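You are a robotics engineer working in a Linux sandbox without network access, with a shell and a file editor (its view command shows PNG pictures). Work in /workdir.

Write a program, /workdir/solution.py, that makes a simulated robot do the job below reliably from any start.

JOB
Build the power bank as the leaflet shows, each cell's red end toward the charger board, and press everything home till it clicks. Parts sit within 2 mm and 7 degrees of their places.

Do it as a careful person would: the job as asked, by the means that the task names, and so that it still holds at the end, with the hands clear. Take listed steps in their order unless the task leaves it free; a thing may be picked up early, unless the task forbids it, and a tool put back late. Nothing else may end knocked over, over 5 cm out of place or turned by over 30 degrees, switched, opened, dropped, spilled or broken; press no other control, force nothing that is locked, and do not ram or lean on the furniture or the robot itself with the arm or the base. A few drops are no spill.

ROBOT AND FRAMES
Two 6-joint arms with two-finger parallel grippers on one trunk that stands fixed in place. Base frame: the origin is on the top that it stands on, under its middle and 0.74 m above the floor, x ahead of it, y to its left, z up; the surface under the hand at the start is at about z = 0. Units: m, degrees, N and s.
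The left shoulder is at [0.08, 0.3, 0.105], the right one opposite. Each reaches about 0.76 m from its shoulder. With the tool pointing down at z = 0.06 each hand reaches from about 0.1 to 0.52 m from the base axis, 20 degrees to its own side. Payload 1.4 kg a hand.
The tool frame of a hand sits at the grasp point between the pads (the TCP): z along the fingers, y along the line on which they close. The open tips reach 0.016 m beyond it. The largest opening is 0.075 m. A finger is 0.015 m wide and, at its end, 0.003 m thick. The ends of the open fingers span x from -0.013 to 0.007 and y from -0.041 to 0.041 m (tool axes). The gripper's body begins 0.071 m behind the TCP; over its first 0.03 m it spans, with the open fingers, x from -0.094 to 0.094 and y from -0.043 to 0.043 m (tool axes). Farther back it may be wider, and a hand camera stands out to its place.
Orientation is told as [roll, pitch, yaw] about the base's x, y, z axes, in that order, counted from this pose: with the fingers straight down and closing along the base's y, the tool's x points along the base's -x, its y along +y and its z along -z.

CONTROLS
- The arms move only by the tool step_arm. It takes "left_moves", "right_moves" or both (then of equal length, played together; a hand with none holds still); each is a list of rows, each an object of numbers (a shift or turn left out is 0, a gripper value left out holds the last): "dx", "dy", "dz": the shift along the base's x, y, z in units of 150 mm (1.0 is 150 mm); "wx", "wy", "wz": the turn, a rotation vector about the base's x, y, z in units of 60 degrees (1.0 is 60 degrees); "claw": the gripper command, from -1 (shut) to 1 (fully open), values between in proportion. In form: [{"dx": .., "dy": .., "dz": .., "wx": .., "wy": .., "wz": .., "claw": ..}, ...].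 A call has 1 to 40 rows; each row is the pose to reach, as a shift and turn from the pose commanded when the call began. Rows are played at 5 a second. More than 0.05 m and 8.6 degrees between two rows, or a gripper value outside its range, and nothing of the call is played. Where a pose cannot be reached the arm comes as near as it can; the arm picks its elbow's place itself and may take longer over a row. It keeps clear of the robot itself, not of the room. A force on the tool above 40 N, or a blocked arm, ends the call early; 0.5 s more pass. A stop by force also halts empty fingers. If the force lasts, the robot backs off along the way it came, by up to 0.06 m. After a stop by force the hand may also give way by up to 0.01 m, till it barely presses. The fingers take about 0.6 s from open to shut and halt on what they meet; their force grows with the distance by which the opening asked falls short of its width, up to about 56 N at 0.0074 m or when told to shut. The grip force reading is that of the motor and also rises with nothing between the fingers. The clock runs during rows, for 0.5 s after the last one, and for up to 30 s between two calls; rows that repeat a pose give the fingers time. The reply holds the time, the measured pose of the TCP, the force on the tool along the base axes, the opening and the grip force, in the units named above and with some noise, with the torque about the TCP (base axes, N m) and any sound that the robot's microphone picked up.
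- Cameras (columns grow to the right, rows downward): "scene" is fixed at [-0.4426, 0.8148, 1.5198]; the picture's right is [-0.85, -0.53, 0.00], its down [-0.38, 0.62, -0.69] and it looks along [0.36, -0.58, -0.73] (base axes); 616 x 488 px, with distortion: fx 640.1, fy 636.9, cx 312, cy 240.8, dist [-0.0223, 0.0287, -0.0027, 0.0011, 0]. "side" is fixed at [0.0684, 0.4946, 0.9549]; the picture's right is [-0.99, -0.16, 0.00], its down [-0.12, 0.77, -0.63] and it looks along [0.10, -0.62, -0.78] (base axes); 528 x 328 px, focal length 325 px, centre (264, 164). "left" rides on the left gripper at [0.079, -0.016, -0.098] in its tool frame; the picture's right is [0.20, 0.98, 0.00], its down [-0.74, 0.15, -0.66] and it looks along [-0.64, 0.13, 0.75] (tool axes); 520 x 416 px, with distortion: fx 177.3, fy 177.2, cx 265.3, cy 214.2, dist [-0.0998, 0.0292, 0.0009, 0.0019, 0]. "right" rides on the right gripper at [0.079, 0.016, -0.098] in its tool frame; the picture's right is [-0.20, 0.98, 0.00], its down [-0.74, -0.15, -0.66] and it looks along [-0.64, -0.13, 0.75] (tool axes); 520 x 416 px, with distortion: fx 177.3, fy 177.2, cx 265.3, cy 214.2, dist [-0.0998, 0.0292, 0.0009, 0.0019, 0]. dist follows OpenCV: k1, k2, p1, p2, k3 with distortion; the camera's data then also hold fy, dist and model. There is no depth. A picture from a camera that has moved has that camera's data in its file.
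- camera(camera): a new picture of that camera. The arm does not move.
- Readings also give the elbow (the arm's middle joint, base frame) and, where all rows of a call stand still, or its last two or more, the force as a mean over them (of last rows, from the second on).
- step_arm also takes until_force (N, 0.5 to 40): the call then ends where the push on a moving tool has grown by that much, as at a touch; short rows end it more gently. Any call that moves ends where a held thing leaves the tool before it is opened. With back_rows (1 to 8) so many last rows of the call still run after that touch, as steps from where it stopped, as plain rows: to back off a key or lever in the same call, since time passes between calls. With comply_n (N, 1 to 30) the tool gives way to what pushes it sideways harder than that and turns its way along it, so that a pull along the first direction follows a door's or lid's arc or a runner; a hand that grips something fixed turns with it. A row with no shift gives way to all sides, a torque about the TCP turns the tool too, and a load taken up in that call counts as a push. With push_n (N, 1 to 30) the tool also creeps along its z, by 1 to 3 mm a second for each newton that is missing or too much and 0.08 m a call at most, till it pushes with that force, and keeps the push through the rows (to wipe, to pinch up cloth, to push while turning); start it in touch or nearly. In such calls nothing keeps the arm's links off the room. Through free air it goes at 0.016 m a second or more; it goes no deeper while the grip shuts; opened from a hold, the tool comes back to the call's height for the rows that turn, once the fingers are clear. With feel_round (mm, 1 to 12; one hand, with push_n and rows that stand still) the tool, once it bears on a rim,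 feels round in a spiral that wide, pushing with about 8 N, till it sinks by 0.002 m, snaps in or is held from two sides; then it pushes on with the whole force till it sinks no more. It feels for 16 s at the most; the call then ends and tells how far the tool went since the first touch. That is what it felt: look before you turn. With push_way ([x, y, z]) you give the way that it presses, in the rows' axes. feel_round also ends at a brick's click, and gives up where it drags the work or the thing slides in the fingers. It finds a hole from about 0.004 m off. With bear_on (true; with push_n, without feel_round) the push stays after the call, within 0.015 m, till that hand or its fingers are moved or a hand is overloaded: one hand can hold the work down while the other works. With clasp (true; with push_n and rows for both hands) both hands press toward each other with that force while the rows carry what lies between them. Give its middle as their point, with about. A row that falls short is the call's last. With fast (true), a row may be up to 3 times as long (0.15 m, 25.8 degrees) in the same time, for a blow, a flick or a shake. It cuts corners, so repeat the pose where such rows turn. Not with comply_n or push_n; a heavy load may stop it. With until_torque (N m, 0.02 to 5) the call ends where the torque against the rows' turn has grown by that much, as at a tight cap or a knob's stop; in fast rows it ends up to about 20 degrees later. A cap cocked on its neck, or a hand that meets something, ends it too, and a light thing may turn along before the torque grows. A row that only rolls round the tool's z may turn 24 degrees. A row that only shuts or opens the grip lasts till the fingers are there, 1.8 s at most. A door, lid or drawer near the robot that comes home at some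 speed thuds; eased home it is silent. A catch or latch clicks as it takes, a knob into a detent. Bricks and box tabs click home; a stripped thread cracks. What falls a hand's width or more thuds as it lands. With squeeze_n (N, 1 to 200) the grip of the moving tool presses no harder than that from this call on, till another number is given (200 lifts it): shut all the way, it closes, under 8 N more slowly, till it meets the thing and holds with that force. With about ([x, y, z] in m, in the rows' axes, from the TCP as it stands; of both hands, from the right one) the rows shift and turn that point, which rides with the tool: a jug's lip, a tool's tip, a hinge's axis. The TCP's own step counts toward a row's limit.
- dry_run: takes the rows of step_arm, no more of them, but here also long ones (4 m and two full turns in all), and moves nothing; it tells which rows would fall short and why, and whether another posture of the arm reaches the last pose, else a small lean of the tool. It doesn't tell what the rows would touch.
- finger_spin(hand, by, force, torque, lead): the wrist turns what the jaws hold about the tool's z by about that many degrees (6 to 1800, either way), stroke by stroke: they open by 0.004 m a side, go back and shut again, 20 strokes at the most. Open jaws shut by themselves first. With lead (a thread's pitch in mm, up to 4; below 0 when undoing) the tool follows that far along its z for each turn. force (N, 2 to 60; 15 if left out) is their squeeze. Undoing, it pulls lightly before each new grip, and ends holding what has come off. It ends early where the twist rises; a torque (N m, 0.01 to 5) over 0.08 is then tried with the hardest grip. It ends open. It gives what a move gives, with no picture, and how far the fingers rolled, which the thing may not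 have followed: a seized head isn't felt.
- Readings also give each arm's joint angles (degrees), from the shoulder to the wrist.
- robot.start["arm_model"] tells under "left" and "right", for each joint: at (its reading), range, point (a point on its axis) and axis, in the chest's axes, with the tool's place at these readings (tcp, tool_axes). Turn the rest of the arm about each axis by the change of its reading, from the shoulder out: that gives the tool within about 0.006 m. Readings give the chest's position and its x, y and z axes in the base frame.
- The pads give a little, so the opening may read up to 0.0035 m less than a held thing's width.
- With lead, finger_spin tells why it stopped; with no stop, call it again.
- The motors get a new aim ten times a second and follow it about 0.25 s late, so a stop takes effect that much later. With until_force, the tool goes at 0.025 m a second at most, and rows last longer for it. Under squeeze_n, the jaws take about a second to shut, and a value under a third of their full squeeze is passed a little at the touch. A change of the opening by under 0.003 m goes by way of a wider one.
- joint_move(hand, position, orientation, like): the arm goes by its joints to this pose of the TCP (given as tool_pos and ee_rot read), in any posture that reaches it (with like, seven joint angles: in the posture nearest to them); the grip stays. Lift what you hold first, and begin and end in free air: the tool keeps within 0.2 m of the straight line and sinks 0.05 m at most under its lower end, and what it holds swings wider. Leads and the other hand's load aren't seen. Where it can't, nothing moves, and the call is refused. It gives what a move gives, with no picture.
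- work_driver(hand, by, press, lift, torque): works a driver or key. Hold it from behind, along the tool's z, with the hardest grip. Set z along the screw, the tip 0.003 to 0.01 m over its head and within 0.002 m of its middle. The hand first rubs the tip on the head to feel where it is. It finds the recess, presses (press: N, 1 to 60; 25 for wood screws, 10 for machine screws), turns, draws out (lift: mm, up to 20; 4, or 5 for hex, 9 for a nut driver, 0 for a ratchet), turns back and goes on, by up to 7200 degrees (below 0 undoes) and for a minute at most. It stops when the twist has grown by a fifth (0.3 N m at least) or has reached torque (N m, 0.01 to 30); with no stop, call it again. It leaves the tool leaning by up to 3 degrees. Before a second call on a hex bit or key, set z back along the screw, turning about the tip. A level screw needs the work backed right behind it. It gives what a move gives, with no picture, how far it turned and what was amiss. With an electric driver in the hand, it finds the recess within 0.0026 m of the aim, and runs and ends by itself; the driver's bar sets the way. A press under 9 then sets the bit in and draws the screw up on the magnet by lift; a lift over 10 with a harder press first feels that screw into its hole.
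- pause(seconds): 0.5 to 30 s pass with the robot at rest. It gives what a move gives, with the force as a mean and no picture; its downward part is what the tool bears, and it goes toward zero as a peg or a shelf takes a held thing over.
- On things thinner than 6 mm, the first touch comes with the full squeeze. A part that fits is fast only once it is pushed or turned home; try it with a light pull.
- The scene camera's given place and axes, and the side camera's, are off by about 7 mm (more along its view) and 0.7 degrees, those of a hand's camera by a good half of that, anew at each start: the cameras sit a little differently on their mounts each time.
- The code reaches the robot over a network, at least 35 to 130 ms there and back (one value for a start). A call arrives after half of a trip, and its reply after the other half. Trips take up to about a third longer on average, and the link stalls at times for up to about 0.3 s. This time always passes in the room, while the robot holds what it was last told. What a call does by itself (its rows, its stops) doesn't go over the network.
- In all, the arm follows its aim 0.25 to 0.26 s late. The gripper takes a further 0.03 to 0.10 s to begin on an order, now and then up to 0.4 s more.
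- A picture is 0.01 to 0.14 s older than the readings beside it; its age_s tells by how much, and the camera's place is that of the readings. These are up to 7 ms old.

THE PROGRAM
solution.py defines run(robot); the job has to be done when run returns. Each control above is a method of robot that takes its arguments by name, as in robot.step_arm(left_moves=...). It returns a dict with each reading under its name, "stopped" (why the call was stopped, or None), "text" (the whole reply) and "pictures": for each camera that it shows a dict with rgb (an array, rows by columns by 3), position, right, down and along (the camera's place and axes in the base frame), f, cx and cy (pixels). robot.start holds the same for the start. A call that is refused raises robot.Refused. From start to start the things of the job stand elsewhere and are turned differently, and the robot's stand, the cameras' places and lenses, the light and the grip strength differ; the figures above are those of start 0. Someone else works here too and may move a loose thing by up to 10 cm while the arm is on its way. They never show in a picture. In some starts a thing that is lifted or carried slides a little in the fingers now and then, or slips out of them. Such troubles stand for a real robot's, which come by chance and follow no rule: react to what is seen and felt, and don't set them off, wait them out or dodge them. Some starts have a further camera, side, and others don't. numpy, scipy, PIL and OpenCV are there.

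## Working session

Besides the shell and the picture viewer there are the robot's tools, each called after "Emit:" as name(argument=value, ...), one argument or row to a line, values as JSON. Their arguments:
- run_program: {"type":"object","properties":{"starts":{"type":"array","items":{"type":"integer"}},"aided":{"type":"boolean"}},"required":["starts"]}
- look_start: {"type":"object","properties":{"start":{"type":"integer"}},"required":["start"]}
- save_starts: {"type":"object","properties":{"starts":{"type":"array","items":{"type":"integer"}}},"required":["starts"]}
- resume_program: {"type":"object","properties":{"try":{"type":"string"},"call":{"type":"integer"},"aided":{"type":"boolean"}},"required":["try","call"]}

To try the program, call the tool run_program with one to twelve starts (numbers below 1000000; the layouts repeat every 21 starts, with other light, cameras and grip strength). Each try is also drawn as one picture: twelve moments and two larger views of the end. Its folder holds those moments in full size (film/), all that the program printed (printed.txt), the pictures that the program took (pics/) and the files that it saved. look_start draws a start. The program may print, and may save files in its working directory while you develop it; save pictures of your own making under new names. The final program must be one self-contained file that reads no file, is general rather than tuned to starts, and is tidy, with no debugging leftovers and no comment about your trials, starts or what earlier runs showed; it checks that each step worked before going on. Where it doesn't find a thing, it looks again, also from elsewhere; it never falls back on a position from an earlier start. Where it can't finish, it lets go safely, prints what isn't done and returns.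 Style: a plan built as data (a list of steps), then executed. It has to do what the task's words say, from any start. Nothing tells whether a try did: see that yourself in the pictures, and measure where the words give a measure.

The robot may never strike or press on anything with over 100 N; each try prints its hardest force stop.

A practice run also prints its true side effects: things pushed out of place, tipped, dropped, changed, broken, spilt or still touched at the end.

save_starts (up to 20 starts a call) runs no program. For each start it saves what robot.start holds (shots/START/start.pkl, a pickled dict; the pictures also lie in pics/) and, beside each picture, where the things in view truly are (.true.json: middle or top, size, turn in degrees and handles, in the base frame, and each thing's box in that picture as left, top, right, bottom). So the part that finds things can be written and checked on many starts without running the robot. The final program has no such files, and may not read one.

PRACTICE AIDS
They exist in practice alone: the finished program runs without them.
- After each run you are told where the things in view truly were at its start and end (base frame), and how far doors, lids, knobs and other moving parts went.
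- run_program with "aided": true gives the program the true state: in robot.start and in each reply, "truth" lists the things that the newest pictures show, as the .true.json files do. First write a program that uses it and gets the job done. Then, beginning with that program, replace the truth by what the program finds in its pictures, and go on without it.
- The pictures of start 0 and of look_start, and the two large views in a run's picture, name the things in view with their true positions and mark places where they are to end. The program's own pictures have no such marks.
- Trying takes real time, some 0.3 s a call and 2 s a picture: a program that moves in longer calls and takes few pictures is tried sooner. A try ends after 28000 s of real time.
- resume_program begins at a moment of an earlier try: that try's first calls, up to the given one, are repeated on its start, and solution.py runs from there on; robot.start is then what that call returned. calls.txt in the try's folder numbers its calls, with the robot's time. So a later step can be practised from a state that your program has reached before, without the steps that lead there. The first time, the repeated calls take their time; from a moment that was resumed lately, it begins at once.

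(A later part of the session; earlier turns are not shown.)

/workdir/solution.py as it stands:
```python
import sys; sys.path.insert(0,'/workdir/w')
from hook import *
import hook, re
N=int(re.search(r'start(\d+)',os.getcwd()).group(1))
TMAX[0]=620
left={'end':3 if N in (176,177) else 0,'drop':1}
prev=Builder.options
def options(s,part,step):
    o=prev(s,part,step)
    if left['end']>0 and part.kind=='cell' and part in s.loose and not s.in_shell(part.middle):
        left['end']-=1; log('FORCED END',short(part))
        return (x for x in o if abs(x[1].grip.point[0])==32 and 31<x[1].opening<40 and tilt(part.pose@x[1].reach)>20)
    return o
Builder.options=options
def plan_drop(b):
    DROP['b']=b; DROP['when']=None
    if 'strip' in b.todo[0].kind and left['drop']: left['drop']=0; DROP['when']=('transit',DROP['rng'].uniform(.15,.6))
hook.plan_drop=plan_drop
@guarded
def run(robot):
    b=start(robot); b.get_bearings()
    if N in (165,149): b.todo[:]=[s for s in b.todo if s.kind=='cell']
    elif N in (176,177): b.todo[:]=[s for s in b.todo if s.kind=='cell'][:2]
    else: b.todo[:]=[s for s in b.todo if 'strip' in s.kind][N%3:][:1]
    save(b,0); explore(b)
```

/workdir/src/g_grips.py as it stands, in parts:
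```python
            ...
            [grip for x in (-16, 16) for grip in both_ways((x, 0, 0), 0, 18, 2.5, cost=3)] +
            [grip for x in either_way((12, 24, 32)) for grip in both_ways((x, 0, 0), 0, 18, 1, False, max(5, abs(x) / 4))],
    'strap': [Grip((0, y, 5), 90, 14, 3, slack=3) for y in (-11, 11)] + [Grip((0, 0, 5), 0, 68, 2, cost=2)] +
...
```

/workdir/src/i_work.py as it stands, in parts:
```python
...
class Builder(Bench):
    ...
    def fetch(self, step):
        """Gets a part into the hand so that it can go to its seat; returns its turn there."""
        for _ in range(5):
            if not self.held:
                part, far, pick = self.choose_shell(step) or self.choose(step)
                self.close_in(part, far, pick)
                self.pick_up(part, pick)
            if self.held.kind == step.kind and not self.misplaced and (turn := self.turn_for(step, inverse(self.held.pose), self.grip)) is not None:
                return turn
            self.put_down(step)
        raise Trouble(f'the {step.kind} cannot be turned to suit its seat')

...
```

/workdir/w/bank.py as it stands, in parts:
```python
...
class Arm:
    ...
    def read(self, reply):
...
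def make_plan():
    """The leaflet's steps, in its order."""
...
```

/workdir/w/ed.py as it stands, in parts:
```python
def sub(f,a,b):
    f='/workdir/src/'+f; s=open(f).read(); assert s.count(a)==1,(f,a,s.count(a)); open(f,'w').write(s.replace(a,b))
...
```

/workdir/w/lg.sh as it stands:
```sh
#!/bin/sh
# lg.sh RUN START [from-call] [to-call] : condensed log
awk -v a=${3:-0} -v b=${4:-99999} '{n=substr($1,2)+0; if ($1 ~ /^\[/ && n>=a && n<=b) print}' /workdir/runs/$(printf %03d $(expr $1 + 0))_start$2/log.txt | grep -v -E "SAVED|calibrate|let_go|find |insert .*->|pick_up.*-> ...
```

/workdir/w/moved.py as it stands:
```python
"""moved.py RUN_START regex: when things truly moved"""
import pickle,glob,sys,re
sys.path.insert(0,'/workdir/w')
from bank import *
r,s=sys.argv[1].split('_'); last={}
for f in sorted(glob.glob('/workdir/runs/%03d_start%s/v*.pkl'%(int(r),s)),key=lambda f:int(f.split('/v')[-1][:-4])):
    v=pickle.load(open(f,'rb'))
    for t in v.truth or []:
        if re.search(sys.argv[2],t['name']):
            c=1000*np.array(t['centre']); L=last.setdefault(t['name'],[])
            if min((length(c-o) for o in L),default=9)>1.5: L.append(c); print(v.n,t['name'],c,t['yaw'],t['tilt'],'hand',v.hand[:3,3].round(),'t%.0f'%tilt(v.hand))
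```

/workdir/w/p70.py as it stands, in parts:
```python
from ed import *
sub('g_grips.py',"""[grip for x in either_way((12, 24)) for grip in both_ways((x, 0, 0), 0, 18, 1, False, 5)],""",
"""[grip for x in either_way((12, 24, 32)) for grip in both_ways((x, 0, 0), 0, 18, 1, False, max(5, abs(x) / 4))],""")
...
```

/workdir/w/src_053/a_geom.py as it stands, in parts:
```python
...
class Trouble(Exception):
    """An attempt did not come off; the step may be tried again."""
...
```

Emit:
run_program(
  starts=[165,149,176,177,178,179,180,181,182,183,185,189],
  aided=true,
)

```text
start 165: the program ran to its end; ended at 623 s after 413 calls; force stops 0; side effects: none; picture: runs/054_start165/film.png
truly, at the start (base frame, m): white bank shell middle [0.281, -0.307, 0.012], turned -105.0 degrees; red contact strip middle [0.352, -0.098, 0.014], turned -1.0 degrees; yellow contact strip middle [0.398, -0.099, 0.014], turned -1.0 degrees; black contact strip middle [0.444, -0.1, 0.014], turned -1.0 degrees; charger board middle [0.266, -0.071, 0.018], turned -91.0 degrees; level display middle [0.155, -0.14, 0.008], turned -140.0 degrees; blue button cap middle [0.496, -0.161, 0.008], turned 101.0 degrees; round green cell middle [0.258, -0.48, 0.015], turned 12.0 degrees; round green cell middle [0.151, -0.362, 0.009], turned 167.0 degrees; round green cell middle [0.135, -0.59, 0.009], turned 119.0 degrees; round green cell middle [0.335, -0.617, 0.009], turned 176.0 degrees; round green cell middle [0.448, -0.561, 0.014], turned -81.0 degrees; round green cell middle [0.146, -0.431, 0.009], turned 13.0 degrees; orange cell strap middle [0.264, -0.639, 0.013], turned -112.0 degrees; orange cell strap middle [0.357, -0.676, 0.013], turned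 -112.0 degrees; blue bank lid middle [0.408, -0.311, 0.019], turned -100.0 degrees
truly, at the end (base frame, m): white bank shell middle [0.284, -0.309, 0.012], turned -104.0 degrees; red contact strip middle [0.352, -0.098, 0.014], turned -1.0 degrees; yellow contact strip middle [0.398, -0.099, 0.014], turned -1.0 degrees; black contact strip middle [0.444, -0.1, 0.014], turned -1.0 degrees; charger board middle [0.266, -0.071, 0.018], turned -91.0 degrees; level display middle [0.155, -0.14, 0.008], turned -140.0 degrees; blue button cap middle [0.496, -0.161, 0.008], turned 101.0 degrees; round green cell middle [0.258, -0.48, 0.015], turned 12.0 degrees; round green cell middle [0.289, -0.288, 0.013], turned -104.0 degrees; round green cell middle [0.135, -0.59, 0.009], turned 119.0 degrees; round green cell middle [0.277, -0.287, 0.027], turned -104.0 degrees; round green cell middle [0.448, -0.561, 0.014], turned -81.0 degrees; round green cell middle [0.268, -0.279, 0.012], turned -104.0 degrees; orange cell strap middle [0.264, -0.639, 0.013], turned -112.0 degrees; orange cell strap middle [0.357, -0.676, 0.013], turned -112.0 degrees; blue bank lid middle [0.408, -0.311, 0.019], turned -100.0 degrees
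right cell of the first row: the cell does not go in
right cell of the first row: the cell does not go in
right cell of the first row: the cell does not go in
right cell of the first row: the cell does not go in
right cell of the first row: stopped in row 13 (right hand): the held thing left the tool; the commanded pose is now the measured one
opening)
    ~~~~~~~^^^^^^^^^^^^^^^^
  File "/workdir/w/bank.py", line 1577, in travel
    self.arm.play(self.way(pose, opening), opening)
    ~~~~~~~~~~~~~^^^^^^^^^^^^^^^^^^^^^^^^^^^^^^^^^^
  File "/workdir/w/bank.py", line 858, in play
    reply = self.robot.step_arm(right_moves=self.rows(some, opening), **options)
  File "/workdir/w/hook.py", line 10, in step_arm
    if s.n>LIMIT[0] or s.t>TMAX[0] or time.process_time()>1600: raise RuntimeError('too many calls')
                                                                ^^^^^^^^^^^^^^^^^^^^^^^^^^^^^^^^^^^^
RuntimeError: too many calls

calls 413 sim 623 real 890 cpu 108

start 149: the program ran to its end; ended at 620 s after 408 calls; force stops 0; side effects: none; picture: runs/054_start149/film.png
truly, at the start (base frame, m): white bank shell middle [0.247, -0.271, 0.012], turned -89.0 degrees; red contact strip middle [0.253, -0.044, 0.014], turned 1.0 degrees; yellow contact strip middle [0.299, -0.043, 0.014], turned 1.0 degrees; black contact strip middle [0.345, -0.043, 0.014], turned 1.0 degrees; charger board middle [0.166, -0.021, 0.018], turned -89.0 degrees; level display middle [0.415, -0.142, 0.008], turned 178.0 degrees; round green cell middle [0.118, -0.192, 0.009], turned -61.0 degrees; round green cell middle [0.214, -0.45, 0.015], turned -151.0 degrees; round green cell middle [0.496, -0.564, 0.009], turned -113.0 degrees; round green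 cell middle [0.28, -0.455, 0.014], turned -91.0 degrees; round green cell middle [0.215, -0.631, 0.009], turned -155.0 degrees; round green cell middle [0.076, -0.574, 0.009], turned -35.0 degrees; orange cell strap middle [0.186, -0.57, 0.013], turned -87.0 degrees; orange cell strap middle [0.286, -0.564, 0.013], turned -87.0 degrees; blue bank lid middle [0.361, -0.284, 0.019], turned -91.0 degrees; teal back cover middle [0.37, 0.29, 0.018], turned -90.0 degrees
truly, at the end (base frame, m): white bank shell middle [0.247, -0.271, 0.012], turned -89.0 degrees; red contact strip middle [0.253, -0.044, 0.014], turned 1.0 degrees; yellow contact strip middle [0.299, -0.043, 0.014], turned 1.0 degrees; black contact strip middle [0.345, -0.043, 0.014], turned 1.0 degrees; charger board middle [0.166, -0.021, 0.018], turned -89.0 degrees; level display middle [0.415, -0.142, 0.008], turned 178.0 degrees; round green cell middle [0.247, -0.25, 0.013], turned -89.0 degrees; round green cell middle [0.214, -0.45, 0.015], turned -151.0 degrees; round green cell middle [0.269, -0.25, 0.013], turned -89.0 degrees; round green cell middle [0.225, -0.251, 0.013], turned -89.0 degrees; round green cell middle [0.248, -0.325, 0.012], turned -89.0 degrees; round green cell middle [0.26, -0.138, 0.009], turned -15.0 degrees; orange cell strap middle [0.186, -0.57, 0.013], turned -87.0 degrees; orange cell strap middle [0.286, -0.564, 0.013], turned -87.0 degrees; blue bank lid middle [0.361, -0.284, 0.019], turned -91.0 degrees; teal back cover middle [0.37, 0.29, 0.018], turned -90.0 degrees
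middle cell of the second row: the cell does not go in
middle cell of the second row: the cell does not go in
middle cell of the second row: the cell does not go in
elf.play(led + (shivering(path[-1], shake) if shake else led[-1:] * 3 + path[-1:]), opening)
    ~~~~~~~~~^^^^^^^^^^^^^^^^^^^^^^^^^^^^^^^^^^^^^^^^^^^^^^^^^^^^^^^^^^^^^^^^^^^^^^^^^^^^^^^^^^^^
  File "/workdir/w/bank.py", line 858, in play
    reply = self.robot.step_arm(right_moves=self.rows(some, opening), **options)
  File "/workdir/w/hook.py", line 10, in step_arm
    if s.n>LIMIT[0] or s.t>TMAX[0] or time.process_time()>1600: raise RuntimeError('too many calls')
                                                                ^^^^^^^^^^^^^^^^^^^^^^^^^^^^^^^^^^^^
RuntimeError: too many calls

calls 408 sim 620 real 814 cpu 107

start 176: the program ran to its end; ended at 407 s after 280 calls; force stops 0; side effects: none; picture: runs/054_start176/film.png
truly, at the start (base frame, m): white bank shell middle [0.212, -0.358, 0.012], turned -9.0 degrees; red contact strip middle [0.296, -0.083, 0.014], turned -2.0 degrees; yellow contact strip middle [0.342, -0.085, 0.014], turned -2.0 degrees; black contact strip middle [0.387, -0.087, 0.014], turned -2.0 degrees; charger board middle [0.211, -0.054, 0.018], turned -92.0 degrees; level display middle [0.217, -0.216, 0.008], turned -99.0 degrees; blue button cap middle [0.34, -0.271, 0.008], turned 68.0 degrees; round green cell middle [0.276, -0.537, 0.014], turned -51.0 degrees; round green cell middle [0.489, -0.462, 0.009], turned -91.0 degrees; round green cell middle [0.307, -0.454, 0.014], turned 83.0 degrees; round green cell middle [0.362, -0.496, 0.014], turned -92.0 degrees; round green cell middle [0.508, -0.546, 0.009], turned 106.0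 degrees; round green cell middle [0.163, -0.465, 0.009], turned -9.0 degrees; orange cell strap middle [0.216, -0.626, 0.013], turned -102.0 degrees; orange cell strap middle [0.313, -0.647, 0.013], turned -102.0 degrees; blue bank lid middle [0.43, -0.316, 0.019], turned -90.0 degrees
truly, at the end (base frame, m): white bank shell middle [0.229, -0.349, 0.012], turned 45.0 degrees; red contact strip middle [0.296, -0.083, 0.014], turned -2.0 degrees; yellow contact strip middle [0.342, -0.085, 0.014], turned -2.0 degrees; black contact strip middle [0.387, -0.087, 0.014], turned -2.0 degrees; charger board middle [0.211, -0.054, 0.018], turned -92.0 degrees; level display middle [0.217, -0.216, 0.008], turned -99.0 degrees; blue button cap middle [0.34, -0.271, 0.008], turned 68.0 degrees; round green cell middle [0.277, -0.537, 0.014], turned -52.0 degrees; round green cell middle [0.489, -0.462, 0.009], turned -91.0 degrees; round green cell middle [0.23, -0.379, 0.013], turned 45.0 degrees; round green cell middle [0.214, -0.364, 0.013], turned 45.0 degrees; round green cell middle [0.508, -0.546, 0.009], turned 106.0 degrees; round green cell middle [0.163, -0.465, 0.009], turned -9.0 degrees; orange cell strap middle [0.216, -0.626, 0.013], turned -102.0 degrees; orange cell strap middle [0.313, -0.647, 0.013], turned -102.0 degrees; blue bank lid middle [0.43, -0.316, 0.019], turned -90.0 degrees
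middle cell of the first row: the grip on the cell failed
calls 280 sim 407 real 558 cpu 69

start 177: the program ran to its end; ended at 502 s after 315 calls; force stops 0; side effects: none; picture: runs/054_start177/film.png
truly, at the start (base frame, m): white bank shell middle [0.242, -0.303, 0.012], turned -4.0 degrees; red contact strip middle [0.348, -0.13, 0.014], turned 0.0 degrees; yellow contact strip middle [0.394, -0.13, 0.014], turned 0.0 degrees; black contact strip middle [0.44, -0.13, 0.014], turned 0.0 degrees; charger board middle [0.262, -0.105, 0.018], turned -90.0 degrees; level display middle [0.125, -0.333, 0.008], turned -65.0 degrees; blue button cap middle [0.35, -0.056, 0.008], turned 86.0 degrees; round green cell middle [0.412, -0.689, 0.009], turned -64.0 degrees; round green cell middle [0.248, -0.232, 0.009], turned -12.0 degrees; round green cell middle [0.117, -0.453, 0.009], turned 20.0 degrees; round green cell middle [0.272, -0.385, 0.009], turned 23.0 degrees; round green cell middle [0.241, -0.418, 0.009], turned -158.0 degrees; round green cell middle [0.322, -0.692, 0.009], turned -158.0 degrees; orange cell strap middle [0.309, -0.612, 0.013], turned -87.0 degrees; orange cell strap middle [0.408, -0.606, 0.013], turned -87.0 degrees; blue bank lid middle [0.413, -0.348, 0.019], turned -89.0 degrees
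truly, at the end (base frame, m): white bank shell middle [0.098, -0.545, 0.012], turned 0.0 degrees; red contact strip middle [0.348, -0.13, 0.014], turned 0.0 degrees; yellow contact strip middle [0.394, -0.13, 0.014], turned 0.0 degrees; black contact strip middle [0.44, -0.13, 0.014], turned 0.0 degrees; charger board middle [0.262, -0.105, 0.018], turned -90.0 degrees; level display middle [0.125, -0.333, 0.008], turned -65.0 degrees; blue button cap middle [0.35, -0.056, 0.008], turned 86.0 degrees; round green cell middle [0.412, -0.689, 0.009], turned -64.0 degrees; round green cell middle [0.077, -0.567, 0.013], turned 0.0 degrees; round green cell middle [0.077, -0.545, 0.013], turned 0.0 degrees; round green cell middle [0.272, -0.385, 0.009], turned 23.0 degrees; round green cell middle [0.241, -0.418, 0.009], turned -158.0 degrees; round green cell middle [0.322, -0.692, 0.009], turned -158.0 degrees; orange cell strap middle [0.309, -0.612, 0.013], turned -87.0 degrees; orange cell strap middle [0.408, -0.606, 0.013], turned -87.0 degrees; blue bank lid middle [0.413, -0.348, 0.019], turned -89.0 degrees
middle cell of the first row: the grip on the cell failed
middle cell of the first row: stopped in row 5 (right hand): the held thing left the tool; the commanded pose is now the measured one
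middle cell of the first row: the cell has moved
calls 315 sim 502 real 619 cpu 88

start 178: the program ran to its end; ended at 310 s after 228 calls; force stops 0; side effects: none; picture: runs/054_start178/film.png
truly, at the start (base frame, m): white bank shell middle [0.272, -0.325, 0.012], turned -98.0 degrees; red contact strip middle [0.348, -0.13, 0.014], turned 0.0 degrees; yellow contact strip middle [0.394, -0.13, 0.014], turned 0.0 degrees; black contact strip middle [0.44, -0.13, 0.014], turned 0.0 degrees; charger board middle [0.262, -0.105, 0.018], turned -90.0 degrees; level display middle [0.133, -0.277, 0.008], turned -156.0 degrees; blue button cap middle [0.411, -0.05, 0.008], turned -76.0 degrees; round green cell middle [0.177, -0.408, 0.009], turned 60.0 degrees; round green cell middle [0.112, -0.582, 0.009], turned -13.0 degrees; round green cell middle [0.284, -0.207, 0.009], turned 1.0 degrees; round green cell middle [0.474, -0.639, 0.009], turned 179.0 degrees; round green cell middle [0.272, -0.505, 0.015], turned -136.0 degrees; round green cell middle [0.485, -0.329, 0.009], turned -111.0 degrees; orange cell strap middle [0.361, -0.636, 0.013], turned -67.0 degrees; blue bank lid middle [0.402, -0.313, 0.019], turned -90.0 degrees; black parts rest middle [0.402, -0.303, 0.01], turned -90.0 degrees
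truly, at the end (base frame, m): white bank shell middle [0.273, -0.325, 0.012], turned -98.0 degrees; red contact strip middle [0.348, -0.13, 0.014], turned 0.0 degrees; yellow contact strip middle [0.271, -0.339, 0.012], turned -98.0 degrees; black contact strip middle [0.44, -0.13, 0.014], turned 0.0 degrees; charger board middle [0.262, -0.105, 0.018], turned -90.0 degrees; level display middle [0.133, -0.277, 0.008], turned -156.0 degrees; blue button cap middle [0.411, -0.05, 0.008], turned -76.0 degrees; round green cell middle [0.177, -0.408, 0.009], turned 60.0 degrees; round green cell middle [0.112, -0.582, 0.009], turned -13.0 degrees; round green cell middle [0.284, -0.207, 0.009], turned 1.0 degrees; round green cell middle [0.474, -0.639, 0.009], turned 179.0 degrees; round green cell middle [0.272, -0.505, 0.015], turned -136.0 degrees; round green cell middle [0.485, -0.329, 0.009], turned -111.0 degrees; orange cell strap middle [0.361, -0.636, 0.013], turned -67.0 degrees; blue bank lid middle [0.402, -0.313, 0.019], turned -90.0 degrees; teal back cover middle [0.42, 0.24, 0.018], turned -90.0 degrees
yellow strip: the held thing left the tool
calls 228 sim 310 real 456 cpu 47

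start 179: the program ran to its end; ended at 219 s after 168 calls; force stops 0; side effects: none; picture: runs/054_start179/film.png
truly, at the start (base frame, m): white bank shell middle [0.239, -0.223, 0.012], turned -63.0 degrees; red contact strip middle [0.319, -0.026, 0.014], turned 1.0 degrees; yellow contact strip middle [0.365, -0.026, 0.014], turned 1.0 degrees; black contact strip middle [0.411, -0.025, 0.014], turned 1.0 degrees; charger board middle [0.232, -0.003, 0.018], turned -89.0 degrees; level display middle [0.493, -0.225, 0.008], turned -41.0 degrees; blue button cap middle [0.148, -0.24, 0.008], turned -93.0 degrees; round green cell middle [0.346, -0.595, 0.009], turned -136.0 degrees; round green cell middle [0.424, -0.377, 0.014], turned 9.0 degrees; round green cell middle [0.139, -0.559, 0.009], turned 40.0 degrees; round green cell middle [0.337, -0.275, 0.009], turned -86.0 degrees; round green cell middle [0.423, -0.433, 0.014], turned 128.0 degrees; round green cell middle [0.444, -0.543, 0.009], turned -77.0 degrees; orange cell strap middle [0.251, -0.522, 0.013], turned -85.0 degrees; orange cell strap middle [0.35, -0.513, 0.013], turned -85.0 degrees; blue bank lid middle [0.405, -0.23, 0.019], turned -90.0 degrees
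truly, at the end (base frame, m): white bank shell middle [0.24, -0.225, 0.012], turned -63.0 degrees; red contact strip middle [0.318, -0.026, 0.014], turned 1.0 degrees; yellow contact strip middle [0.364, -0.026, 0.014], turned 1.0 degrees; black contact strip middle [0.279, -0.299, 0.012], turned -63.0 degrees; charger board middle [0.232, -0.003, 0.018], turned -89.0 degrees; level display middle [0.493, -0.225, 0.008], turned -41.0 degrees; blue button cap middle [0.148, -0.24, 0.008], turned -93.0 degrees; round green cell middle [0.346, -0.595, 0.009], turned -136.0 degrees; round green cell middle [0.424, -0.377, 0.014], turned 9.0 degrees; round green cell middle [0.139, -0.559, 0.009], turned 40.0 degrees; round green cell middle [0.337, -0.275, 0.009], turned -86.0 degrees; round green cell middle [0.423, -0.433, 0.014], turned 128.0 degrees; round green cell middle [0.444, -0.543, 0.009], turned -77.0 degrees; orange cell strap middle [0.251, -0.522, 0.013], turned -85.0 degrees; orange cell strap middle [0.35, -0.513, 0.013], turned -85.0 degrees; blue bank lid middle [0.405, -0.23, 0.019], turned -90.0 degrees
black strip: the held thing left the tool
calls 168 sim 219 real 354 cpu 42

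start 180: the program ran to its end; ended at 447 s after 283 calls; force stops 0; side effects: none; picture: runs/054_start180/film.png
truly, at the start (base frame, m): white bank shell middle [0.286, -0.251, 0.012], turned -81.0 degrees; red contact strip middle [0.36, -0.076, 0.014], turned -3.0 degrees; yellow contact strip middle [0.406, -0.078, 0.014], turned -3.0 degrees; black contact strip middle [0.452, -0.08, 0.014], turned -3.0 degrees; charger board middle [0.276, -0.046, 0.018], turned -93.0 degrees; level display middle [0.38, -0.15, 0.008], turned -166.0 degrees; blue button cap middle [0.337, -0.088, 0.013], turned 157.0 degrees; round green cell middle [0.299, -0.641, 0.009], turned 11.0 degrees; round green cell middle [0.295, -0.455, 0.014], turned 84.0 degrees; round green cell middle [0.476, -0.305, 0.009], turned -95.0 degrees; round green cell middle [0.141, -0.465, 0.009], turned 168.0 degrees; round green cell middle [0.177, -0.337, 0.009], turned -68.0 degrees; round green cell middle [0.441, -0.504, 0.016], turned 83.0 degrees; orange cell strap middle [0.199, -0.576, 0.013], turned -89.0 degrees; orange cell strap middle [0.299, -0.574, 0.013], turned -89.0 degrees; blue bank lid middle [0.401, -0.282, 0.019], turned -86.0 degrees
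truly, at the end (base frame, m): white bank shell middle [0.284, -0.243, 0.012], turned -81.0 degrees; red contact strip middle [0.276, -0.188, 0.012], turned -81.0 degrees; yellow contact strip middle [0.407, -0.078, 0.014], turned -2.0 degrees; black contact strip middle [0.453, -0.08, 0.014], turned -2.0 degrees; charger board middle [0.276, -0.047, 0.018], turned -93.0 degrees; level display middle [0.38, -0.15, 0.008], turned -166.0 degrees; blue button cap middle [0.337, -0.089, 0.013], turned 157.0 degrees; round green cell middle [0.299, -0.641, 0.009], turned 11.0 degrees; round green cell middle [0.295, -0.455, 0.014], turned 84.0 degrees; round green cell middle [0.476, -0.305, 0.009], turned -95.0 degrees; round green cell middle [0.141, -0.465, 0.009], turned 168.0 degrees; round green cell middle [0.177, -0.337, 0.009], turned -68.0 degrees; round green cell middle [0.441, -0.504, 0.016], turned 83.0 degrees; orange cell strap middle [0.199, -0.576, 0.013], turned -89.0 degrees; orange cell strap middle [0.299, -0.574, 0.013], turned -89.0 degrees; blue bank lid middle [0.401, -0.282, 0.019], turned -86.0 degrees
red strip: the held thing left the tool
red strip: the red strip does not go in
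calls 283 sim 446 real 597 cpu 78

start 181: the program ran to its end; ended at 419 s after 294 calls; force stops 0; side effects: none; picture: runs/054_start181/film.png
truly, at the start (base frame, m): white bank shell middle [0.283, -0.328, 0.012], turned -91.0 degrees; red contact strip middle [0.295, -0.105, 0.014], turned -3.0 degrees; yellow contact strip middle [0.341, -0.108, 0.014], turned -3.0 degrees; black contact strip middle [0.387, -0.11, 0.014], turned -3.0 degrees; charger board middle [0.21, -0.076, 0.018], turned -93.0 degrees; level display middle [0.467, -0.174, 0.008], turned -168.0 degrees; blue button cap middle [0.269, -0.064, 0.013], turned 83.0 degrees; round green cell middle [0.191, -0.313, 0.009], turned 24.0 degrees; round green cell middle [0.237, -0.47, 0.014], turned 33.0 degrees; round green cell middle [0.208, -0.688, 0.009], turned -17.0 degrees; round green cell middle [0.481, -0.649, 0.009], turned 89.0 degrees; round green cell middle [0.353, -0.692, 0.009], turned 98.0 degrees; round green cell middle [0.29, -0.663, 0.009], turned -175.0 degrees; orange cell strap middle [0.254, -0.604, 0.013], turned -89.0 degrees; orange cell strap middle [0.354, -0.602, 0.013], turned -89.0 degrees; blue bank lid middle [0.393, -0.314, 0.019], turned -80.0 degrees
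truly, at the end (base frame, m): white bank shell middle [0.283, -0.328, 0.012], turned -91.0 degrees; red contact strip middle [0.295, -0.105, 0.014], turned -3.0 degrees; yellow contact strip middle [0.282, -0.342, 0.012], turned -91.0 degrees; black contact strip middle [0.387, -0.11, 0.014], turned -3.0 degrees; charger board middle [0.21, -0.076, 0.018], turned -93.0 degrees; level display middle [0.467, -0.174, 0.008], turned -168.0 degrees; blue button cap middle [0.269, -0.064, 0.013], turned 83.0 degrees; round green cell middle [0.191, -0.313, 0.009], turned 24.0 degrees; round green cell middle [0.237, -0.47, 0.014], turned 33.0 degrees; round green cell middle [0.208, -0.688, 0.009], turned -17.0 degrees; round green cell middle [0.481, -0.649, 0.009], turned 89.0 degrees; round green cell middle [0.353, -0.692, 0.009], turned 98.0 degrees; round green cell middle [0.29, -0.663, 0.009], turned -175.0 degrees; orange cell strap middle [0.254, -0.604, 0.013], turned -89.0 degrees; orange cell strap middle [0.354, -0.602, 0.013], turned -89.0 degrees; blue bank lid middle [0.393, -0.314, 0.019], turned -80.0 degrees
yellow strip: the held thing left the tool
calls 294 sim 419 real 552 cpu 61

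start 182: the program ran to its end; ended at 243 s after 177 calls; force stops 0; side effects: none; picture: runs/054_start182/film.png
truly, at the start (base frame, m): white bank shell middle [0.282, -0.311, 0.012], turned -86.0 degrees; red contact strip middle [0.368, -0.119, 0.014], turned 4.0 degrees; yellow contact strip middle [0.414, -0.115, 0.014], turned 4.0 degrees; black contact strip middle [0.46, -0.112, 0.014], turned 4.0 degrees; charger board middle [0.281, -0.1, 0.018], turned -86.0 degrees; level display middle [0.15, -0.347, 0.008], turned 166.0 degrees; blue button cap middle [0.276, -0.464, 0.013], turned -12.0 degrees; round green cell middle [0.491, -0.592, 0.009], turned -89.0 degrees; round green cell middle [0.117, -0.528, 0.009], turned 92.0 degrees; round green cell middle [0.297, -0.603, 0.009], turned -175.0 degrees; round green cell middle [0.189, -0.42, 0.009], turned 39.0 degrees; round green cell middle [0.149, -0.431, 0.009], turned -118.0 degrees; round green cell middle [0.457, -0.471, 0.014], turned 103.0 degrees; orange cell strap middle [0.199, -0.667, 0.013], turned -76.0 degrees; orange cell strap middle [0.296, -0.642, 0.013], turned -76.0 degrees; blue bank lid middle [0.388, -0.321, 0.019], turned -97.0 degrees
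truly, at the end (base frame, m): white bank shell middle [0.283, -0.312, 0.012], turned -86.0 degrees; red contact strip middle [0.368, -0.119, 0.014], turned 4.0 degrees; yellow contact strip middle [0.414, -0.115, 0.014], turned 4.0 degrees; black contact strip middle [0.289, -0.396, 0.012], turned -86.0 degrees; charger board middle [0.281, -0.1, 0.018], turned -86.0 degrees; level display middle [0.15, -0.347, 0.008], turned 166.0 degrees; blue button cap middle [0.276, -0.464, 0.013], turned -12.0 degrees; round green cell middle [0.491, -0.592, 0.009], turned -89.0 degrees; round green cell middle [0.297, -0.603, 0.009], turned -175.0 degrees; round green cell middle [0.189, -0.42, 0.009], turned 39.0 degrees; round green cell middle [0.149, -0.431, 0.009], turned -118.0 degrees; round green cell middle [0.457, -0.471, 0.014], turned 103.0 degrees; orange cell strap middle [0.199, -0.667, 0.013], turned -76.0 degrees; orange cell strap middle [0.296, -0.642, 0.013], turned -76.0 degrees; blue bank lid middle [0.388, -0.321, 0.019], turned -97.0 degrees; teal back cover middle [0.42, 0.24, 0.018], turned -90.0 degrees
black strip: the held thing left the tool
calls 177 sim 243 real 397 cpu 44

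start 183: the program ran to its end; ended at 238 s after 181 calls; force stops 0; side effects: none; picture: runs/054_start183/film.png
truly, at the start (base frame, m): white bank shell middle [0.29, -0.206, 0.012], turned -89.0 degrees; red contact strip middle [0.339, -0.027, 0.014], turned 3.0 degrees; yellow contact strip middle [0.385, -0.025, 0.014], turned 3.0 degrees; black contact strip middle [0.431, -0.022, 0.014], turned 3.0 degrees; charger board middle [0.251, -0.007, 0.018], turned -87.0 degrees; level display middle [0.194, -0.151, 0.008], turned -171.0 degrees; blue button cap middle [0.473, -0.053, 0.008], turned 88.0 degrees; round green cell middle [0.17, -0.569, 0.009], turned 134.0 degrees; round green cell middle [0.155, -0.05, 0.009], turned 82.0 degrees; round green cell middle [0.311, -0.322, 0.009], turned -145.0 degrees; round green cell middle [0.192, -0.31, 0.009], turned -151.0 degrees; round green cell middle [0.491, -0.402, 0.009], turned 110.0 degrees; round green cell middle [0.489, -0.52, 0.009], turned -102.0 degrees; orange cell strap middle [0.271, -0.546, 0.013], turned -110.0 degrees; orange cell strap middle [0.366, -0.579, 0.013], turned -110.0 degrees; blue bank lid middle [0.415, -0.217, 0.019], turned -112.0 degrees
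truly, at the end (base frame, m): white bank shell middle [0.266, -0.185, 0.012], turned -85.0 degrees; red contact strip middle [0.262, -0.129, 0.012], turned -85.0 degrees; yellow contact strip middle [0.385, -0.025, 0.014], turned 3.0 degrees; black contact strip middle [0.431, -0.022, 0.014], turned 3.0 degrees; charger board middle [0.251, -0.007, 0.018], turned -87.0 degrees; level display middle [0.194, -0.151, 0.008], turned -171.0 degrees; blue button cap middle [0.473, -0.053, 0.008], turned 88.0 degrees; round green cell middle [0.155, -0.05, 0.009], turned 82.0 degrees; round green cell middle [0.311, -0.322, 0.009], turned -145.0 degrees; round green cell middle [0.192, -0.31, 0.009], turned -151.0 degrees; round green cell middle [0.491, -0.402, 0.009], turned 110.0 degrees; round green cell middle [0.489, -0.52, 0.009], turned -102.0 degrees; orange cell strap middle [0.271, -0.546, 0.013], turned -110.0 degrees; orange cell strap middle [0.366, -0.579, 0.013], turned -110.0 degrees; blue bank lid middle [0.415, -0.217, 0.019], turned -112.0 degrees; teal back cover middle [0.42, 0.34, 0.018], turned -90.0 degrees
red strip: the held thing left the tool
calls 181 sim 238 real 317 cpu 24

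start 185: the program ran to its end; ended at 335 s after 237 calls; force stops 0; side effects: none; picture: runs/054_start185/film.png
truly, at the start (base frame, m): white bank shell middle [0.266, -0.328, 0.012], turned -82.0 degrees; red contact strip middle [0.337, -0.143, 0.014], turned -4.0 degrees; yellow contact strip middle [0.383, -0.147, 0.014], turned -4.0 degrees; black contact strip middle [0.429, -0.15, 0.014], turned -4.0 degrees; charger board middle [0.253, -0.112, 0.018], turned -94.0 degrees; level display middle [0.301, -0.041, 0.008], turned 9.0 degrees; blue button cap middle [0.428, -0.031, 0.008], turned -155.0 degrees; round green cell middle [0.477, -0.489, 0.012], turned -128.0 degrees; round green cell middle [0.147, -0.424, 0.009], turned -89.0 degrees; round green cell middle [0.39, -0.476, 0.016], turned -33.0 degrees; round green cell middle [0.169, -0.34, 0.009], turned -142.0 degrees; round green cell middle [0.493, -0.59, 0.009], turned 94.0 degrees; round green cell middle [0.133, -0.519, 0.009], turned -65.0 degrees; orange cell strap middle [0.307, -0.644, 0.013], turned -92.0 degrees; orange cell strap middle [0.407, -0.647, 0.013], turned -92.0 degrees; blue bank lid middle [0.392, -0.332, 0.019], turned -98.0 degrees
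truly, at the end (base frame, m): white bank shell middle [0.266, -0.328, 0.012], turned -82.0 degrees; red contact strip middle [0.337, -0.143, 0.014], turned -4.0 degrees; yellow contact strip middle [0.383, -0.146, 0.014], turned -4.0 degrees; black contact strip middle [0.278, -0.412, 0.012], turned 98.0 degrees; charger board middle [0.253, -0.112, 0.018], turned -94.0 degrees; level display middle [0.301, -0.041, 0.008], turned 9.0 degrees; blue button cap middle [0.428, -0.031, 0.008], turned -155.0 degrees; round green cell middle [0.477, -0.489, 0.012], turned -128.0 degrees; round green cell middle [0.147, -0.424, 0.009], turned -89.0 degrees; round green cell middle [0.39, -0.476, 0.016], turned -33.0 degrees; round green cell middle [0.169, -0.34, 0.009], turned -142.0 degrees; round green cell middle [0.493, -0.59, 0.009], turned 94.0 degrees; round green cell middle [0.133, -0.519, 0.009], turned -65.0 degrees; orange cell strap middle [0.307, -0.644, 0.013], turned -92.0 degrees; orange cell strap middle [0.407, -0.647, 0.013], turned -92.0 degrees; blue bank lid middle [0.392, -0.332, 0.019], turned -98.0 degrees
black strip: the held thing left the tool
calls 237 sim 335 real 517 cpu 78

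start 189: the program ran to its end; ended at 612 s after 352 calls; force stops 0; side effects: none; picture: runs/054_start189/film.png
truly, at the start (base frame, m): white bank shell middle [0.074, -0.51, 0.012], turned -72.0 degrees; red contact strip middle [0.348, -0.13, 0.014], turned 0.0 degrees; yellow contact strip middle [0.394, -0.13, 0.014], turned 0.0 degrees; black contact strip middle [0.44, -0.13, 0.014], turned 0.0 degrees; charger board middle [0.262, -0.105, 0.018], turned -90.0 degrees; level display middle [0.151, -0.166, 0.008], turned -163.0 degrees; blue button cap middle [0.545, -0.113, 0.008], turned -172.0 degrees; round green cell middle [0.27, -0.403, 0.009], turned 147.0 degrees; round green cell middle [0.206, -0.309, 0.009], turned 144.0 degrees; round green cell middle [0.383, -0.472, 0.014], turned 108.0 degrees; round green cell middle [0.276, -0.266, 0.009], turned -79.0 degrees; round green cell middle [0.189, -0.379, 0.009], turned 141.0 degrees; round green cell middle [0.504, -0.622, 0.009], turned 11.0 degrees; orange cell strap middle [0.2, -0.623, 0.013], turned -89.0 degrees; orange cell strap middle [0.3, -0.621, 0.013], turned -89.0 degrees; blue bank lid middle [0.394, -0.313, 0.019], turned -89.0 degrees
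truly, at the end (base frame, m): white bank shell middle [-0.006, -0.52, 0.012], turned -74.0 degrees; red contact strip middle [-0.022, -0.466, 0.012], turned -74.0 degrees; yellow contact strip middle [0.394, -0.13, 0.014], turned 0.0 degrees; black contact strip middle [0.44, -0.13, 0.014], turned 0.0 degrees; charger board middle [0.263, -0.105, 0.018], turned -90.0 degrees; level display middle [0.151, -0.166, 0.008], turned -163.0 degrees; blue button cap middle [0.545, -0.113, 0.008], turned -172.0 degrees; round green cell middle [0.27, -0.403, 0.009], turned 147.0 degrees; round green cell middle [0.206, -0.309, 0.009], turned 144.0 degrees; round green cell middle [0.383, -0.472, 0.014], turned 108.0 degrees; round green cell middle [0.276, -0.266, 0.009], turned -79.0 degrees; round green cell middle [0.189, -0.379, 0.009], turned 141.0 degrees; round green cell middle [0.504, -0.622, 0.009], turned 11.0 degrees; orange cell strap middle [0.2, -0.623, 0.013], turned -89.0 degrees; orange cell strap middle [0.3, -0.621, 0.013], turned -89.0 degrees; blue bank lid middle [0.394, -0.313, 0.019], turned -89.0 degrees
red strip: the held thing left the tool
red strip: the red strip cannot be turned to suit its seat
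calls 352 sim 612 real 884 cpu 142
```

```bash
cd /workdir; cat src/*.py > solution.py; cd w; for s in 165 177 176; do echo == $s; grep "MISHAP\|pick_up cell\|grip 0 15\|rake" ../runs/054_start$s/log.txt | cut -c1-170 | head -16; done; echo; W=190 sh lg.sh 54 165 | grep -B7 "MISHAP the cell does not" | cut -c1-190 | head -36
```

```text
== 165
[90 89s]   grip 0 15  -> None 17.4 at P(168.9,-365.0,7.7 h167.3 t24.1)
[91 91s]  pick_up cell@P(154.4,-361.8,9.7 h167.4 t0.0) Pick(P(-15.0,-0.0,-2.3 h-0.0 t24.0) y180 w18 o30 ())  -> None 
[133 151s]   grip 0 15  -> None 17.3 at P(149.0,-430.9,7.5 h-167.3 t12.3)
[134 153s]  pick_up cell@P(150.0,-431.3,9.4 h12.6 t0.0) Pick(P(-0.5,0.0,-2.4 h180.0 t12.0) y0 w18 o30 ())  -> None 
[227 313s]   grip 0 15  -> None 17.4 at P(340.0,-616.1,8.1 h176.6 t0.1)
[228 315s]  pick_up cell@P(339.1,-616.1,9.7 h176.5 t0.1) Pick(P(-0.0,0.0,-2.5 h-0.0 t0.0) y180 w18 o30 ())  -> None 
[245 344s] MISHAP the cell does not go in
[268 385s] MISHAP the cell does not go in
[290 422s] MISHAP the cell does not go in
[324 480s]   grip 0 15  -> None 17.4 at P(15.5,-543.8,8.3 h-15.1 t11.9)
[325 482s]  pick_up cell@P(15.6,-543.5,9.9 h-15.3 t0.0) Pick(P(-0.5,0.0,-2.4 h-0.0 t12.0) y180 w18 o30 ())  -> None 
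[337 508s] MISHAP the cell does not go in
[367 560s] MISHAP stopped in row 13 (right hand): the held thing left the tool; the commanded pose is now the measured one
== 177
[86 90s]   grip 0 15  -> None 67.9 at P(233.3,-302.0,15.1 h176.4 t0.2)
[110 142s]   grip 0 15  -> None 18.4 at P(141.4,-442.4,9.4 h172.5 t23.8)
[111 144s]  pick_up cell@P(110.7,-453.4,10.1 h20.1 t0.3) Pick(P(32.4,-0.2,-0.9 h152.0 t24.0) y0 w18 o39 ())  -> None 
[142 213s]   grip 0 15  -> None 0.0 at P(187.3,-54.3,10.1 h-27.1 t24.1)
[143 214s]  pick_up cell@P(155.2,-55.6,10.6 h-179.2 t0.0) Pick(P(-31.6,-0.2,-0.9 h152.0 t24.0) y0 w18 o39 ())  TROUBLE the grip on the cell failed
[143 214s] MISHAP the grip on the cell failed
[167 264s]   grip 0 15  -> None 18.6 at P(181.1,-39.4,10.5 h-137.0 t23.9)
[168 266s]  pick_up cell@P(149.2,-48.8,10.4 h-165.0 t0.1) Pick(P(-32.4,-0.2,-0.9 h28.0 t24.0) y180 w18 o39 ())  TROUBLE stopped in row 5 (right hand): the held thing left
[168 266s] MISHAP stopped in row 5 (right hand): the held thing left the tool; the commanded pose is now the measured one
[190 298s] MISHAP the cell has moved
[226 348s]   grip 0 15  -> None 17.6 at P(223.1,-37.8,7.9 h-160.7 t0.1)
[227 350s]  pick_up cell@P(223.4,-37.4,10.1 h-160.8 t0.0) Pick(P(-0.0,0.0,-2.5 h-0.0 t0.0) y180 w18 o30 ())  -> None 
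[284 452s]   grip 0 15  -> None 17.5 at P(239.8,-230.1,8.3 h167.9 t0.4)
[285 454s]  pick_up cell@P(239.3,-229.7,9.8 h-12.1 t0.1) Pick(P(0.0,0.0,-2.5 h180.0 t0.0) y0 w18 o30 ())  -> None 
== 176
[87 79s]   grip 0 15  -> None 67.9 at P(205.0,-359.2,14.4 h171.4 t12.2)
[113 131s]   grip 0 15  -> None 0.0 at P(355.1,-466.2,12.7 h116.2 t23.9)
[114 133s]  pick_up cell@P(356.5,-498.1,14.6 h-91.9 t0.1) Pick(P(-31.6,0.2,-0.9 h-152.0 t24.0) y0 w18 o39 ())  TROUBLE the grip on the cell failed
[114 133s] MISHAP the grip on the cell failed
[138 181s]   grip 0 15  -> None 18.0 at P(356.0,-539.3,15.1 h105.2 t24.1)
[139 182s]  pick_up cell@P(359.1,-505.5,14.8 h-102.3 t0.5) Pick(P(32.4,0.2,-0.9 h-152.0 t24.0) y0 w18 o39 ())  -> None 
[170 241s]   grip 0 15  -> None 17.0 at P(4.0,-531.5,10.7 h129.6 t23.9)
[171 243s]  pick_up cell@P(32.5,-542.7,10.7 h-22.6 t0.1) Pick(P(-31.6,-0.2,-0.9 h152.0 t24.0) y0 w18 o39 ())  -> None 
[200 286s]   grip 0 15  -> None 17.3 at P(19.4,-546.7,7.9 h163.4 t0.1)
[201 287s]  pick_up cell@P(19.4,-546.8,10.4 h-16.6 t0.0) Pick(P(0.0,0.0,-2.5 h180.0 t0.0) y0 w18 o30 ())  -> None 
[241 347s]   grip 0 15  -> None 17.1 at P(303.4,-455.7,12.6 h82.9 t0.1)
[242 348s]  pick_up cell@P(303.2,-455.8,14.6 h82.9 t0.0) Pick(P(-0.0,0.0,-2.5 h-0.0 t0.0) y180 w18 o30 ())  -> None 

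236 sight_held v236 True s0.83 v0.61) held P(1.1,0.0,-1.6 h-0.0 t1.0) EST (-17.7,-21.7,36.8) y0 t8 TRUE (-17.8,-22.4,37.0) y0 t48 foot19
239 sight_held v239 True s0.78 v0.61) held P(1.1,0.0,-1.5 h-0.0 t1.1) EST (-18.0,-21.4,36.8) y0 t8 TRUE (-18.1,-21.4,37.0) y0 t48 foot20
241 sight_held v241 True s0.74 v0.72) held P(1.1,0.0,-1.5 h-0.0 t1.2) EST (-17.8,-21.5,37.1) y-0 t8 TRUE (-18.8,-22.6,37.0) y0 t48 foot20
243 sight_held v243 True s0.76 v0.72) held P(1.1,0.0,-1.5 h-0.0 t1.3) EST (-17.9,-21.7,37.4) y0 t8 TRUE (-17.8,-22.4,38.0) y0 t48 foot20
244 glide P(267.4,-284.1,28.6 h-104.7 t9.2) err [ 0.46 -1.1 3.53] F [0.6 0.6 2.2]
245 glide P(267.4,-284.1,28.6 h-104.7 t9.2) err [ 0.42 -1.4 2.85] F [-0.8 0.5 2.1]
245 lower -> False 
245 MISHAP the cell does not go in
--
258 sight_held v258 True s0.74 v0.72) held P(0.6,0.0,-1.8 h-0.0 t2.8) EST (-18.0,-21.7,37.3) y-0 t8 TRUE (-17.8,-22.4,37.0) y0 t47 foot21
260 sight_held v260 True s0.75 v0.62) held P(0.6,0.0,-1.8 h-0.0 t3.0) EST (-17.7,-21.1,37.5) y-0 t8 TRUE (-16.9,-22.1,37.0) y0 t47 foot21
262 sight_held v262 True s0.71 v0.72) held P(0.6,0.0,-1.8 h-0.0 t3.1) EST (-18.1,-21.6,37.5) y-0 t8 TRUE (-17.8,-22.4,37.0) y0 t47 foot21
265 sight_held v265 True s0.76 v0.72) held P(0.6,0.0,-1.7 h-0.0 t3.2) EST (-18.3,-21.1,36.9) y-0 t8 TRUE (-18.1,-21.4,37.0) y0 t47 foot21
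267 glide P(267.2,-284.3,28.3 h-104.5 t11.0) err [ 0.76 -1.16 3.6] F [-0.8 0. 2.2]
268 glide P(267.2,-284.3,28.3 h-104.5 t11.0) err [ 0.47 -0.99 3.09] F [ 0.7 -0.1 1.6]
268 lower -> False 
268 MISHAP the cell does not go in
--
280 sight_held v280 True s0.75 v0.58) held P(-0.7,0.0,-1.4 h-0.0 t3.8) EST (-17.7,-21.3,37.6) y0 t8 TRUE (-16.9,-22.1,38.0) y0 t46 foot23
282 sight_held v282 True s0.70 v0.56) held P(-0.8,0.0,-1.4 h-0.0 t3.9) EST (-18.1,-21.5,37.2) y0 t8 TRUE (-16.9,-22.1,38.0) y0 t47 foot23
285 sight_held v285 True s0.71 v0.58) held P(-0.8,0.0,-1.3 h-0.0 t4.1) EST (-17.6,-20.8,36.9) y0 t8 TRUE (-16.9,-22.1,37.0) y0 t46 foot22
287 sight_held v287 True s0.73 v0.58) held P(-0.8,0.0,-1.2 h-0.0 t4.2) EST (-17.4,-21.5,37.1) y-0 t8 TRUE (-15.9,-21.9,37.0) y0 t47 foot22
289 glide P(266.6,-286.4,28.6 h-104.7 t12.0) err [ 0.91 0.08 2.61] F [ 0.4 -1. 1. ]
290 glide P(266.6,-286.4,28.6 h-104.7 t12.0) err [ 1.04 0.2 2.33] F [ 1.1 -0.1 2. ]
290 lower -> False 
290 MISHAP the cell does not go in
--
324 grip 0 15 17.4
331 sight_held v331 True s0.76 v0.61) held P(-0.9,0.0,-1.7 h-0.0 t11.2) EST (-16.8,-20.9,53.9) y-0 t8 TRUE (-15.9,-21.9,54.0) y0 t39 foot37
334 sight_held v334 True s0.88 v0.61) held P(-0.9,0.0,-1.7 h-0.0 t10.9) EST (-17.2,-21.8,36.6) y0 t8 TRUE (-17.8,-22.4,36.0) y1 t39 foot19
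335 glide P(267.5,-285.1,31.6 h-104.6 t3.0) err [ 0.77 -0.17 2.2] F [0.9 0.5 1. ]
336 glide P(267.6,-285.3,27.1 h-104.9 t2.7) err [ 0.82 -0.44 3.28] F [-0.3 -0.2 1.1]
337 glide P(267.6,-285.3,27.1 h-104.9 t2.7) err [ 0.93 0.07 2.78] F [0.3 0.3 1.7]
337 lower -> False 
337 MISHAP the cell does not go in
```

```bash
cd /workdir/w; W=190 sh lg.sh 54 149 | grep -B6 "MISHAP the cell does not" | cut -c1-190 | head -24; python moved.py 54_183 "bank shell" | head; grep -n "pick_up\|MISHAP" ../runs/054_start183/log.txt | cut -c1-150
```

```text
335 glide P(243.1,-318.1,25.2 h90.9 t4.2) err [ 1.53 -0.26 2.8] F [-0.8 0.2 1.3]
336 glide P(243.1,-318.1,25.2 h90.9 t4.2) err [ 1.48 -0.06 2.19] F [-0.3 0. 2.5]
337 glide P(243.2,-323.1,25.2 h90.9 t4.2) err [1.46 1.46 2.04] F [0.2 0.6 2.1]
338 glide P(243.2,-323.1,20.5 h90.9 t4.2) err [ 2.02 1.5 6.28] F [0.8 0. 5.8]
339 glide P(243.2,-323.1,20.5 h90.9 t4.2) err [ 2.23 1.6 6.28] F [-0.2 1.6 4.9]
339 lower -> False 
339 MISHAP the cell does not go in
--
349 sight_held v349 True s0.89 v0.65) held P(0.5,0.0,-2.4 h180.0 t3.4) EST (47.4,0.8,37.1) y-0 t8 TRUE (45.0,0.2,38.0) y0 t8 foot25
352 sight_held v352 True s0.87 v0.65) held P(0.5,0.0,-2.5 h180.0 t3.3) EST (47.4,-0.4,37.0) y-0 t8 TRUE (45.0,-0.8,38.0) y0 t8 foot25
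355 sight_held v355 True s0.87 v0.65) held P(0.5,0.0,-2.5 h180.0 t3.2) EST (46.3,0.1,37.9) y0 t8 TRUE (45.0,0.2,39.0) y0 t8 foot26
357 glide P(243.3,-318.8,25.1 h90.8 t4.8) err [ 0.9 0.66 2.73] F [-0.4 0.6 2.1]
358 glide P(243.3,-318.8,25.1 h90.8 t4.8) err [ 0.98 0.49 2.63] F [0.1 0.2 0.9]
358 lower -> False 
358 MISHAP the cell does not go in
--
374 sight_held v374 True s0.89 v0.64) held P(0.7,0.0,-2.4 h180.0 t5.0) EST (47.6,0.4,37.6) y0 t8 TRUE (46.0,0.2,39.0) y0 t8 foot25
376 sight_held v376 True s0.90 v0.64) held P(0.8,0.0,-2.4 h180.0 t5.0) EST (47.5,0.2,37.5) y0 t8 TRUE (46.0,0.2,38.0) y0 t8 foot25
378 sight_held v378 True s0.90 v0.64) held P(0.7,0.0,-2.4 h180.0 t5.0) EST (46.8,0.4,37.3) y-0 t8 TRUE (47.0,0.2,38.0) y0 t8 foot25
380 glide P(243.0,-318.4,24.9 h90.9 t13.0) err [-0.22 0.59 3.36] F [-0.5 0.2 2. ]
381 glide P(243.0,-318.4,24.9 h90.9 t13.0) err [ 0.22 0.82 3.46] F [ 0.5 -0.5 1.4]
381 lower -> False 
381 MISHAP the cell does not go in
3 white bank shell [ 290. -206.   12.] -89.0 0 hand [ 199. -161.  110.] t1
105 white bank shell [ 266. -186.   12.] -85.0 0 hand [236. -30.  54.] t0
41:[93 104s]  pick_up red strip@P(333.9,-27.1,5.8 h-176.5 t0.0) Pick(P(-0.0,-12.0,14.5 h90.0 t0.0) y90 w3 o15 ())  -> None 
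46:[98 108s] MISHAP the held thing left the tool
71:[134 160s]  pick_up red strip@P(325.1,-72.2,6.0 h164.4 t0.1) Pick(P(-0.0,-12.0,14.5 h90.0 t0.0) y90 w3 o15 ())  -> None 
```

```bash
cd /workdir; grep -n "Missing" src/*.py; grep -n "class Trouble" -A12 src/d_arm.py; sed -n 1,22p src/a_geom.py
```

```text
src/a_geom.py:29:class Missing(Trouble):
src/h_bench.py:269:                raise Missing(f'no {kind} is to be seen within reach')
src/h_bench.py:377:        raise Missing('the shell is nowhere to be seen')
src/i_work.py:96:        raise Missing(f'no {step.kind} was found that can be reached')
src/i_work.py:448:                patience -= 3 * isinstance(trouble, Missing)
"""Builds the power bank with the right arm, guided by its hand camera.

Lengths are in mm and angles in degrees. A pose is a 4 x 4 matrix. The hand's frame is the
tool's, moved out to the middle between the fingertips. A part's frame lies in the middle of
its underside and has the shell's axes once the part is seated; the shell's x runs from the
board to the far end.
"""
import contextlib
import functools
import itertools
import re
from dataclasses import dataclass, field, replace

import cv2
import numpy as np
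from scipy import ndimage
from scipy.spatial import ConvexHull
from scipy.spatial.transform import Rotation


class Trouble(Exception):
    """An attempt did not come off; the step may be tried again."""
```

```bash
cd /workdir; sed -n 24,32p src/a_geom.py; sed -i 's/\bMissing\b/Fruitless/g' src/*.py; cd w; python - <<'EOF'
from ed import *
import re
s=open('/workdir/src/a_geom.py').read()
s=re.sub(r'(class Fruitless\(Trouble\):\n    """).*?(""")',r'\1Many looks or grips have already come to nothing.\2',s); open('/workdir/src/a_geom.py','w').write(s)
sub('i_work.py',"raise Trouble(f'the {step.kind} cannot be turned","raise Fruitless(f'the {step.kind} cannot be turned")
sub('g_grips.py',"(12, 24, 32)","(12, 24, 30)")
EOF
sh mk.sh; cd ..; cat src/*.py > solution.py; sed -n 24,32p solution.py; python -c "import solution; print(len(solution.make_plan()))"; python -m pyflakes solution.py 2>/dev/null; grep -n "open(\|pickle\|hook" solution.py; cp solution.py w/sol_055.py; rm -rf __pycache__
```

```text
class Unreachable(Trouble):
    """The arm cannot get to a pose; it has not moved."""


class Missing(Trouble):
    """A search all over the table has failed."""



class Unreachable(Trouble):
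    """The arm cannot get to a pose; it has not moved."""


class Fruitless(Trouble):
    """Many looks or grips have already come to nothing."""


15
```

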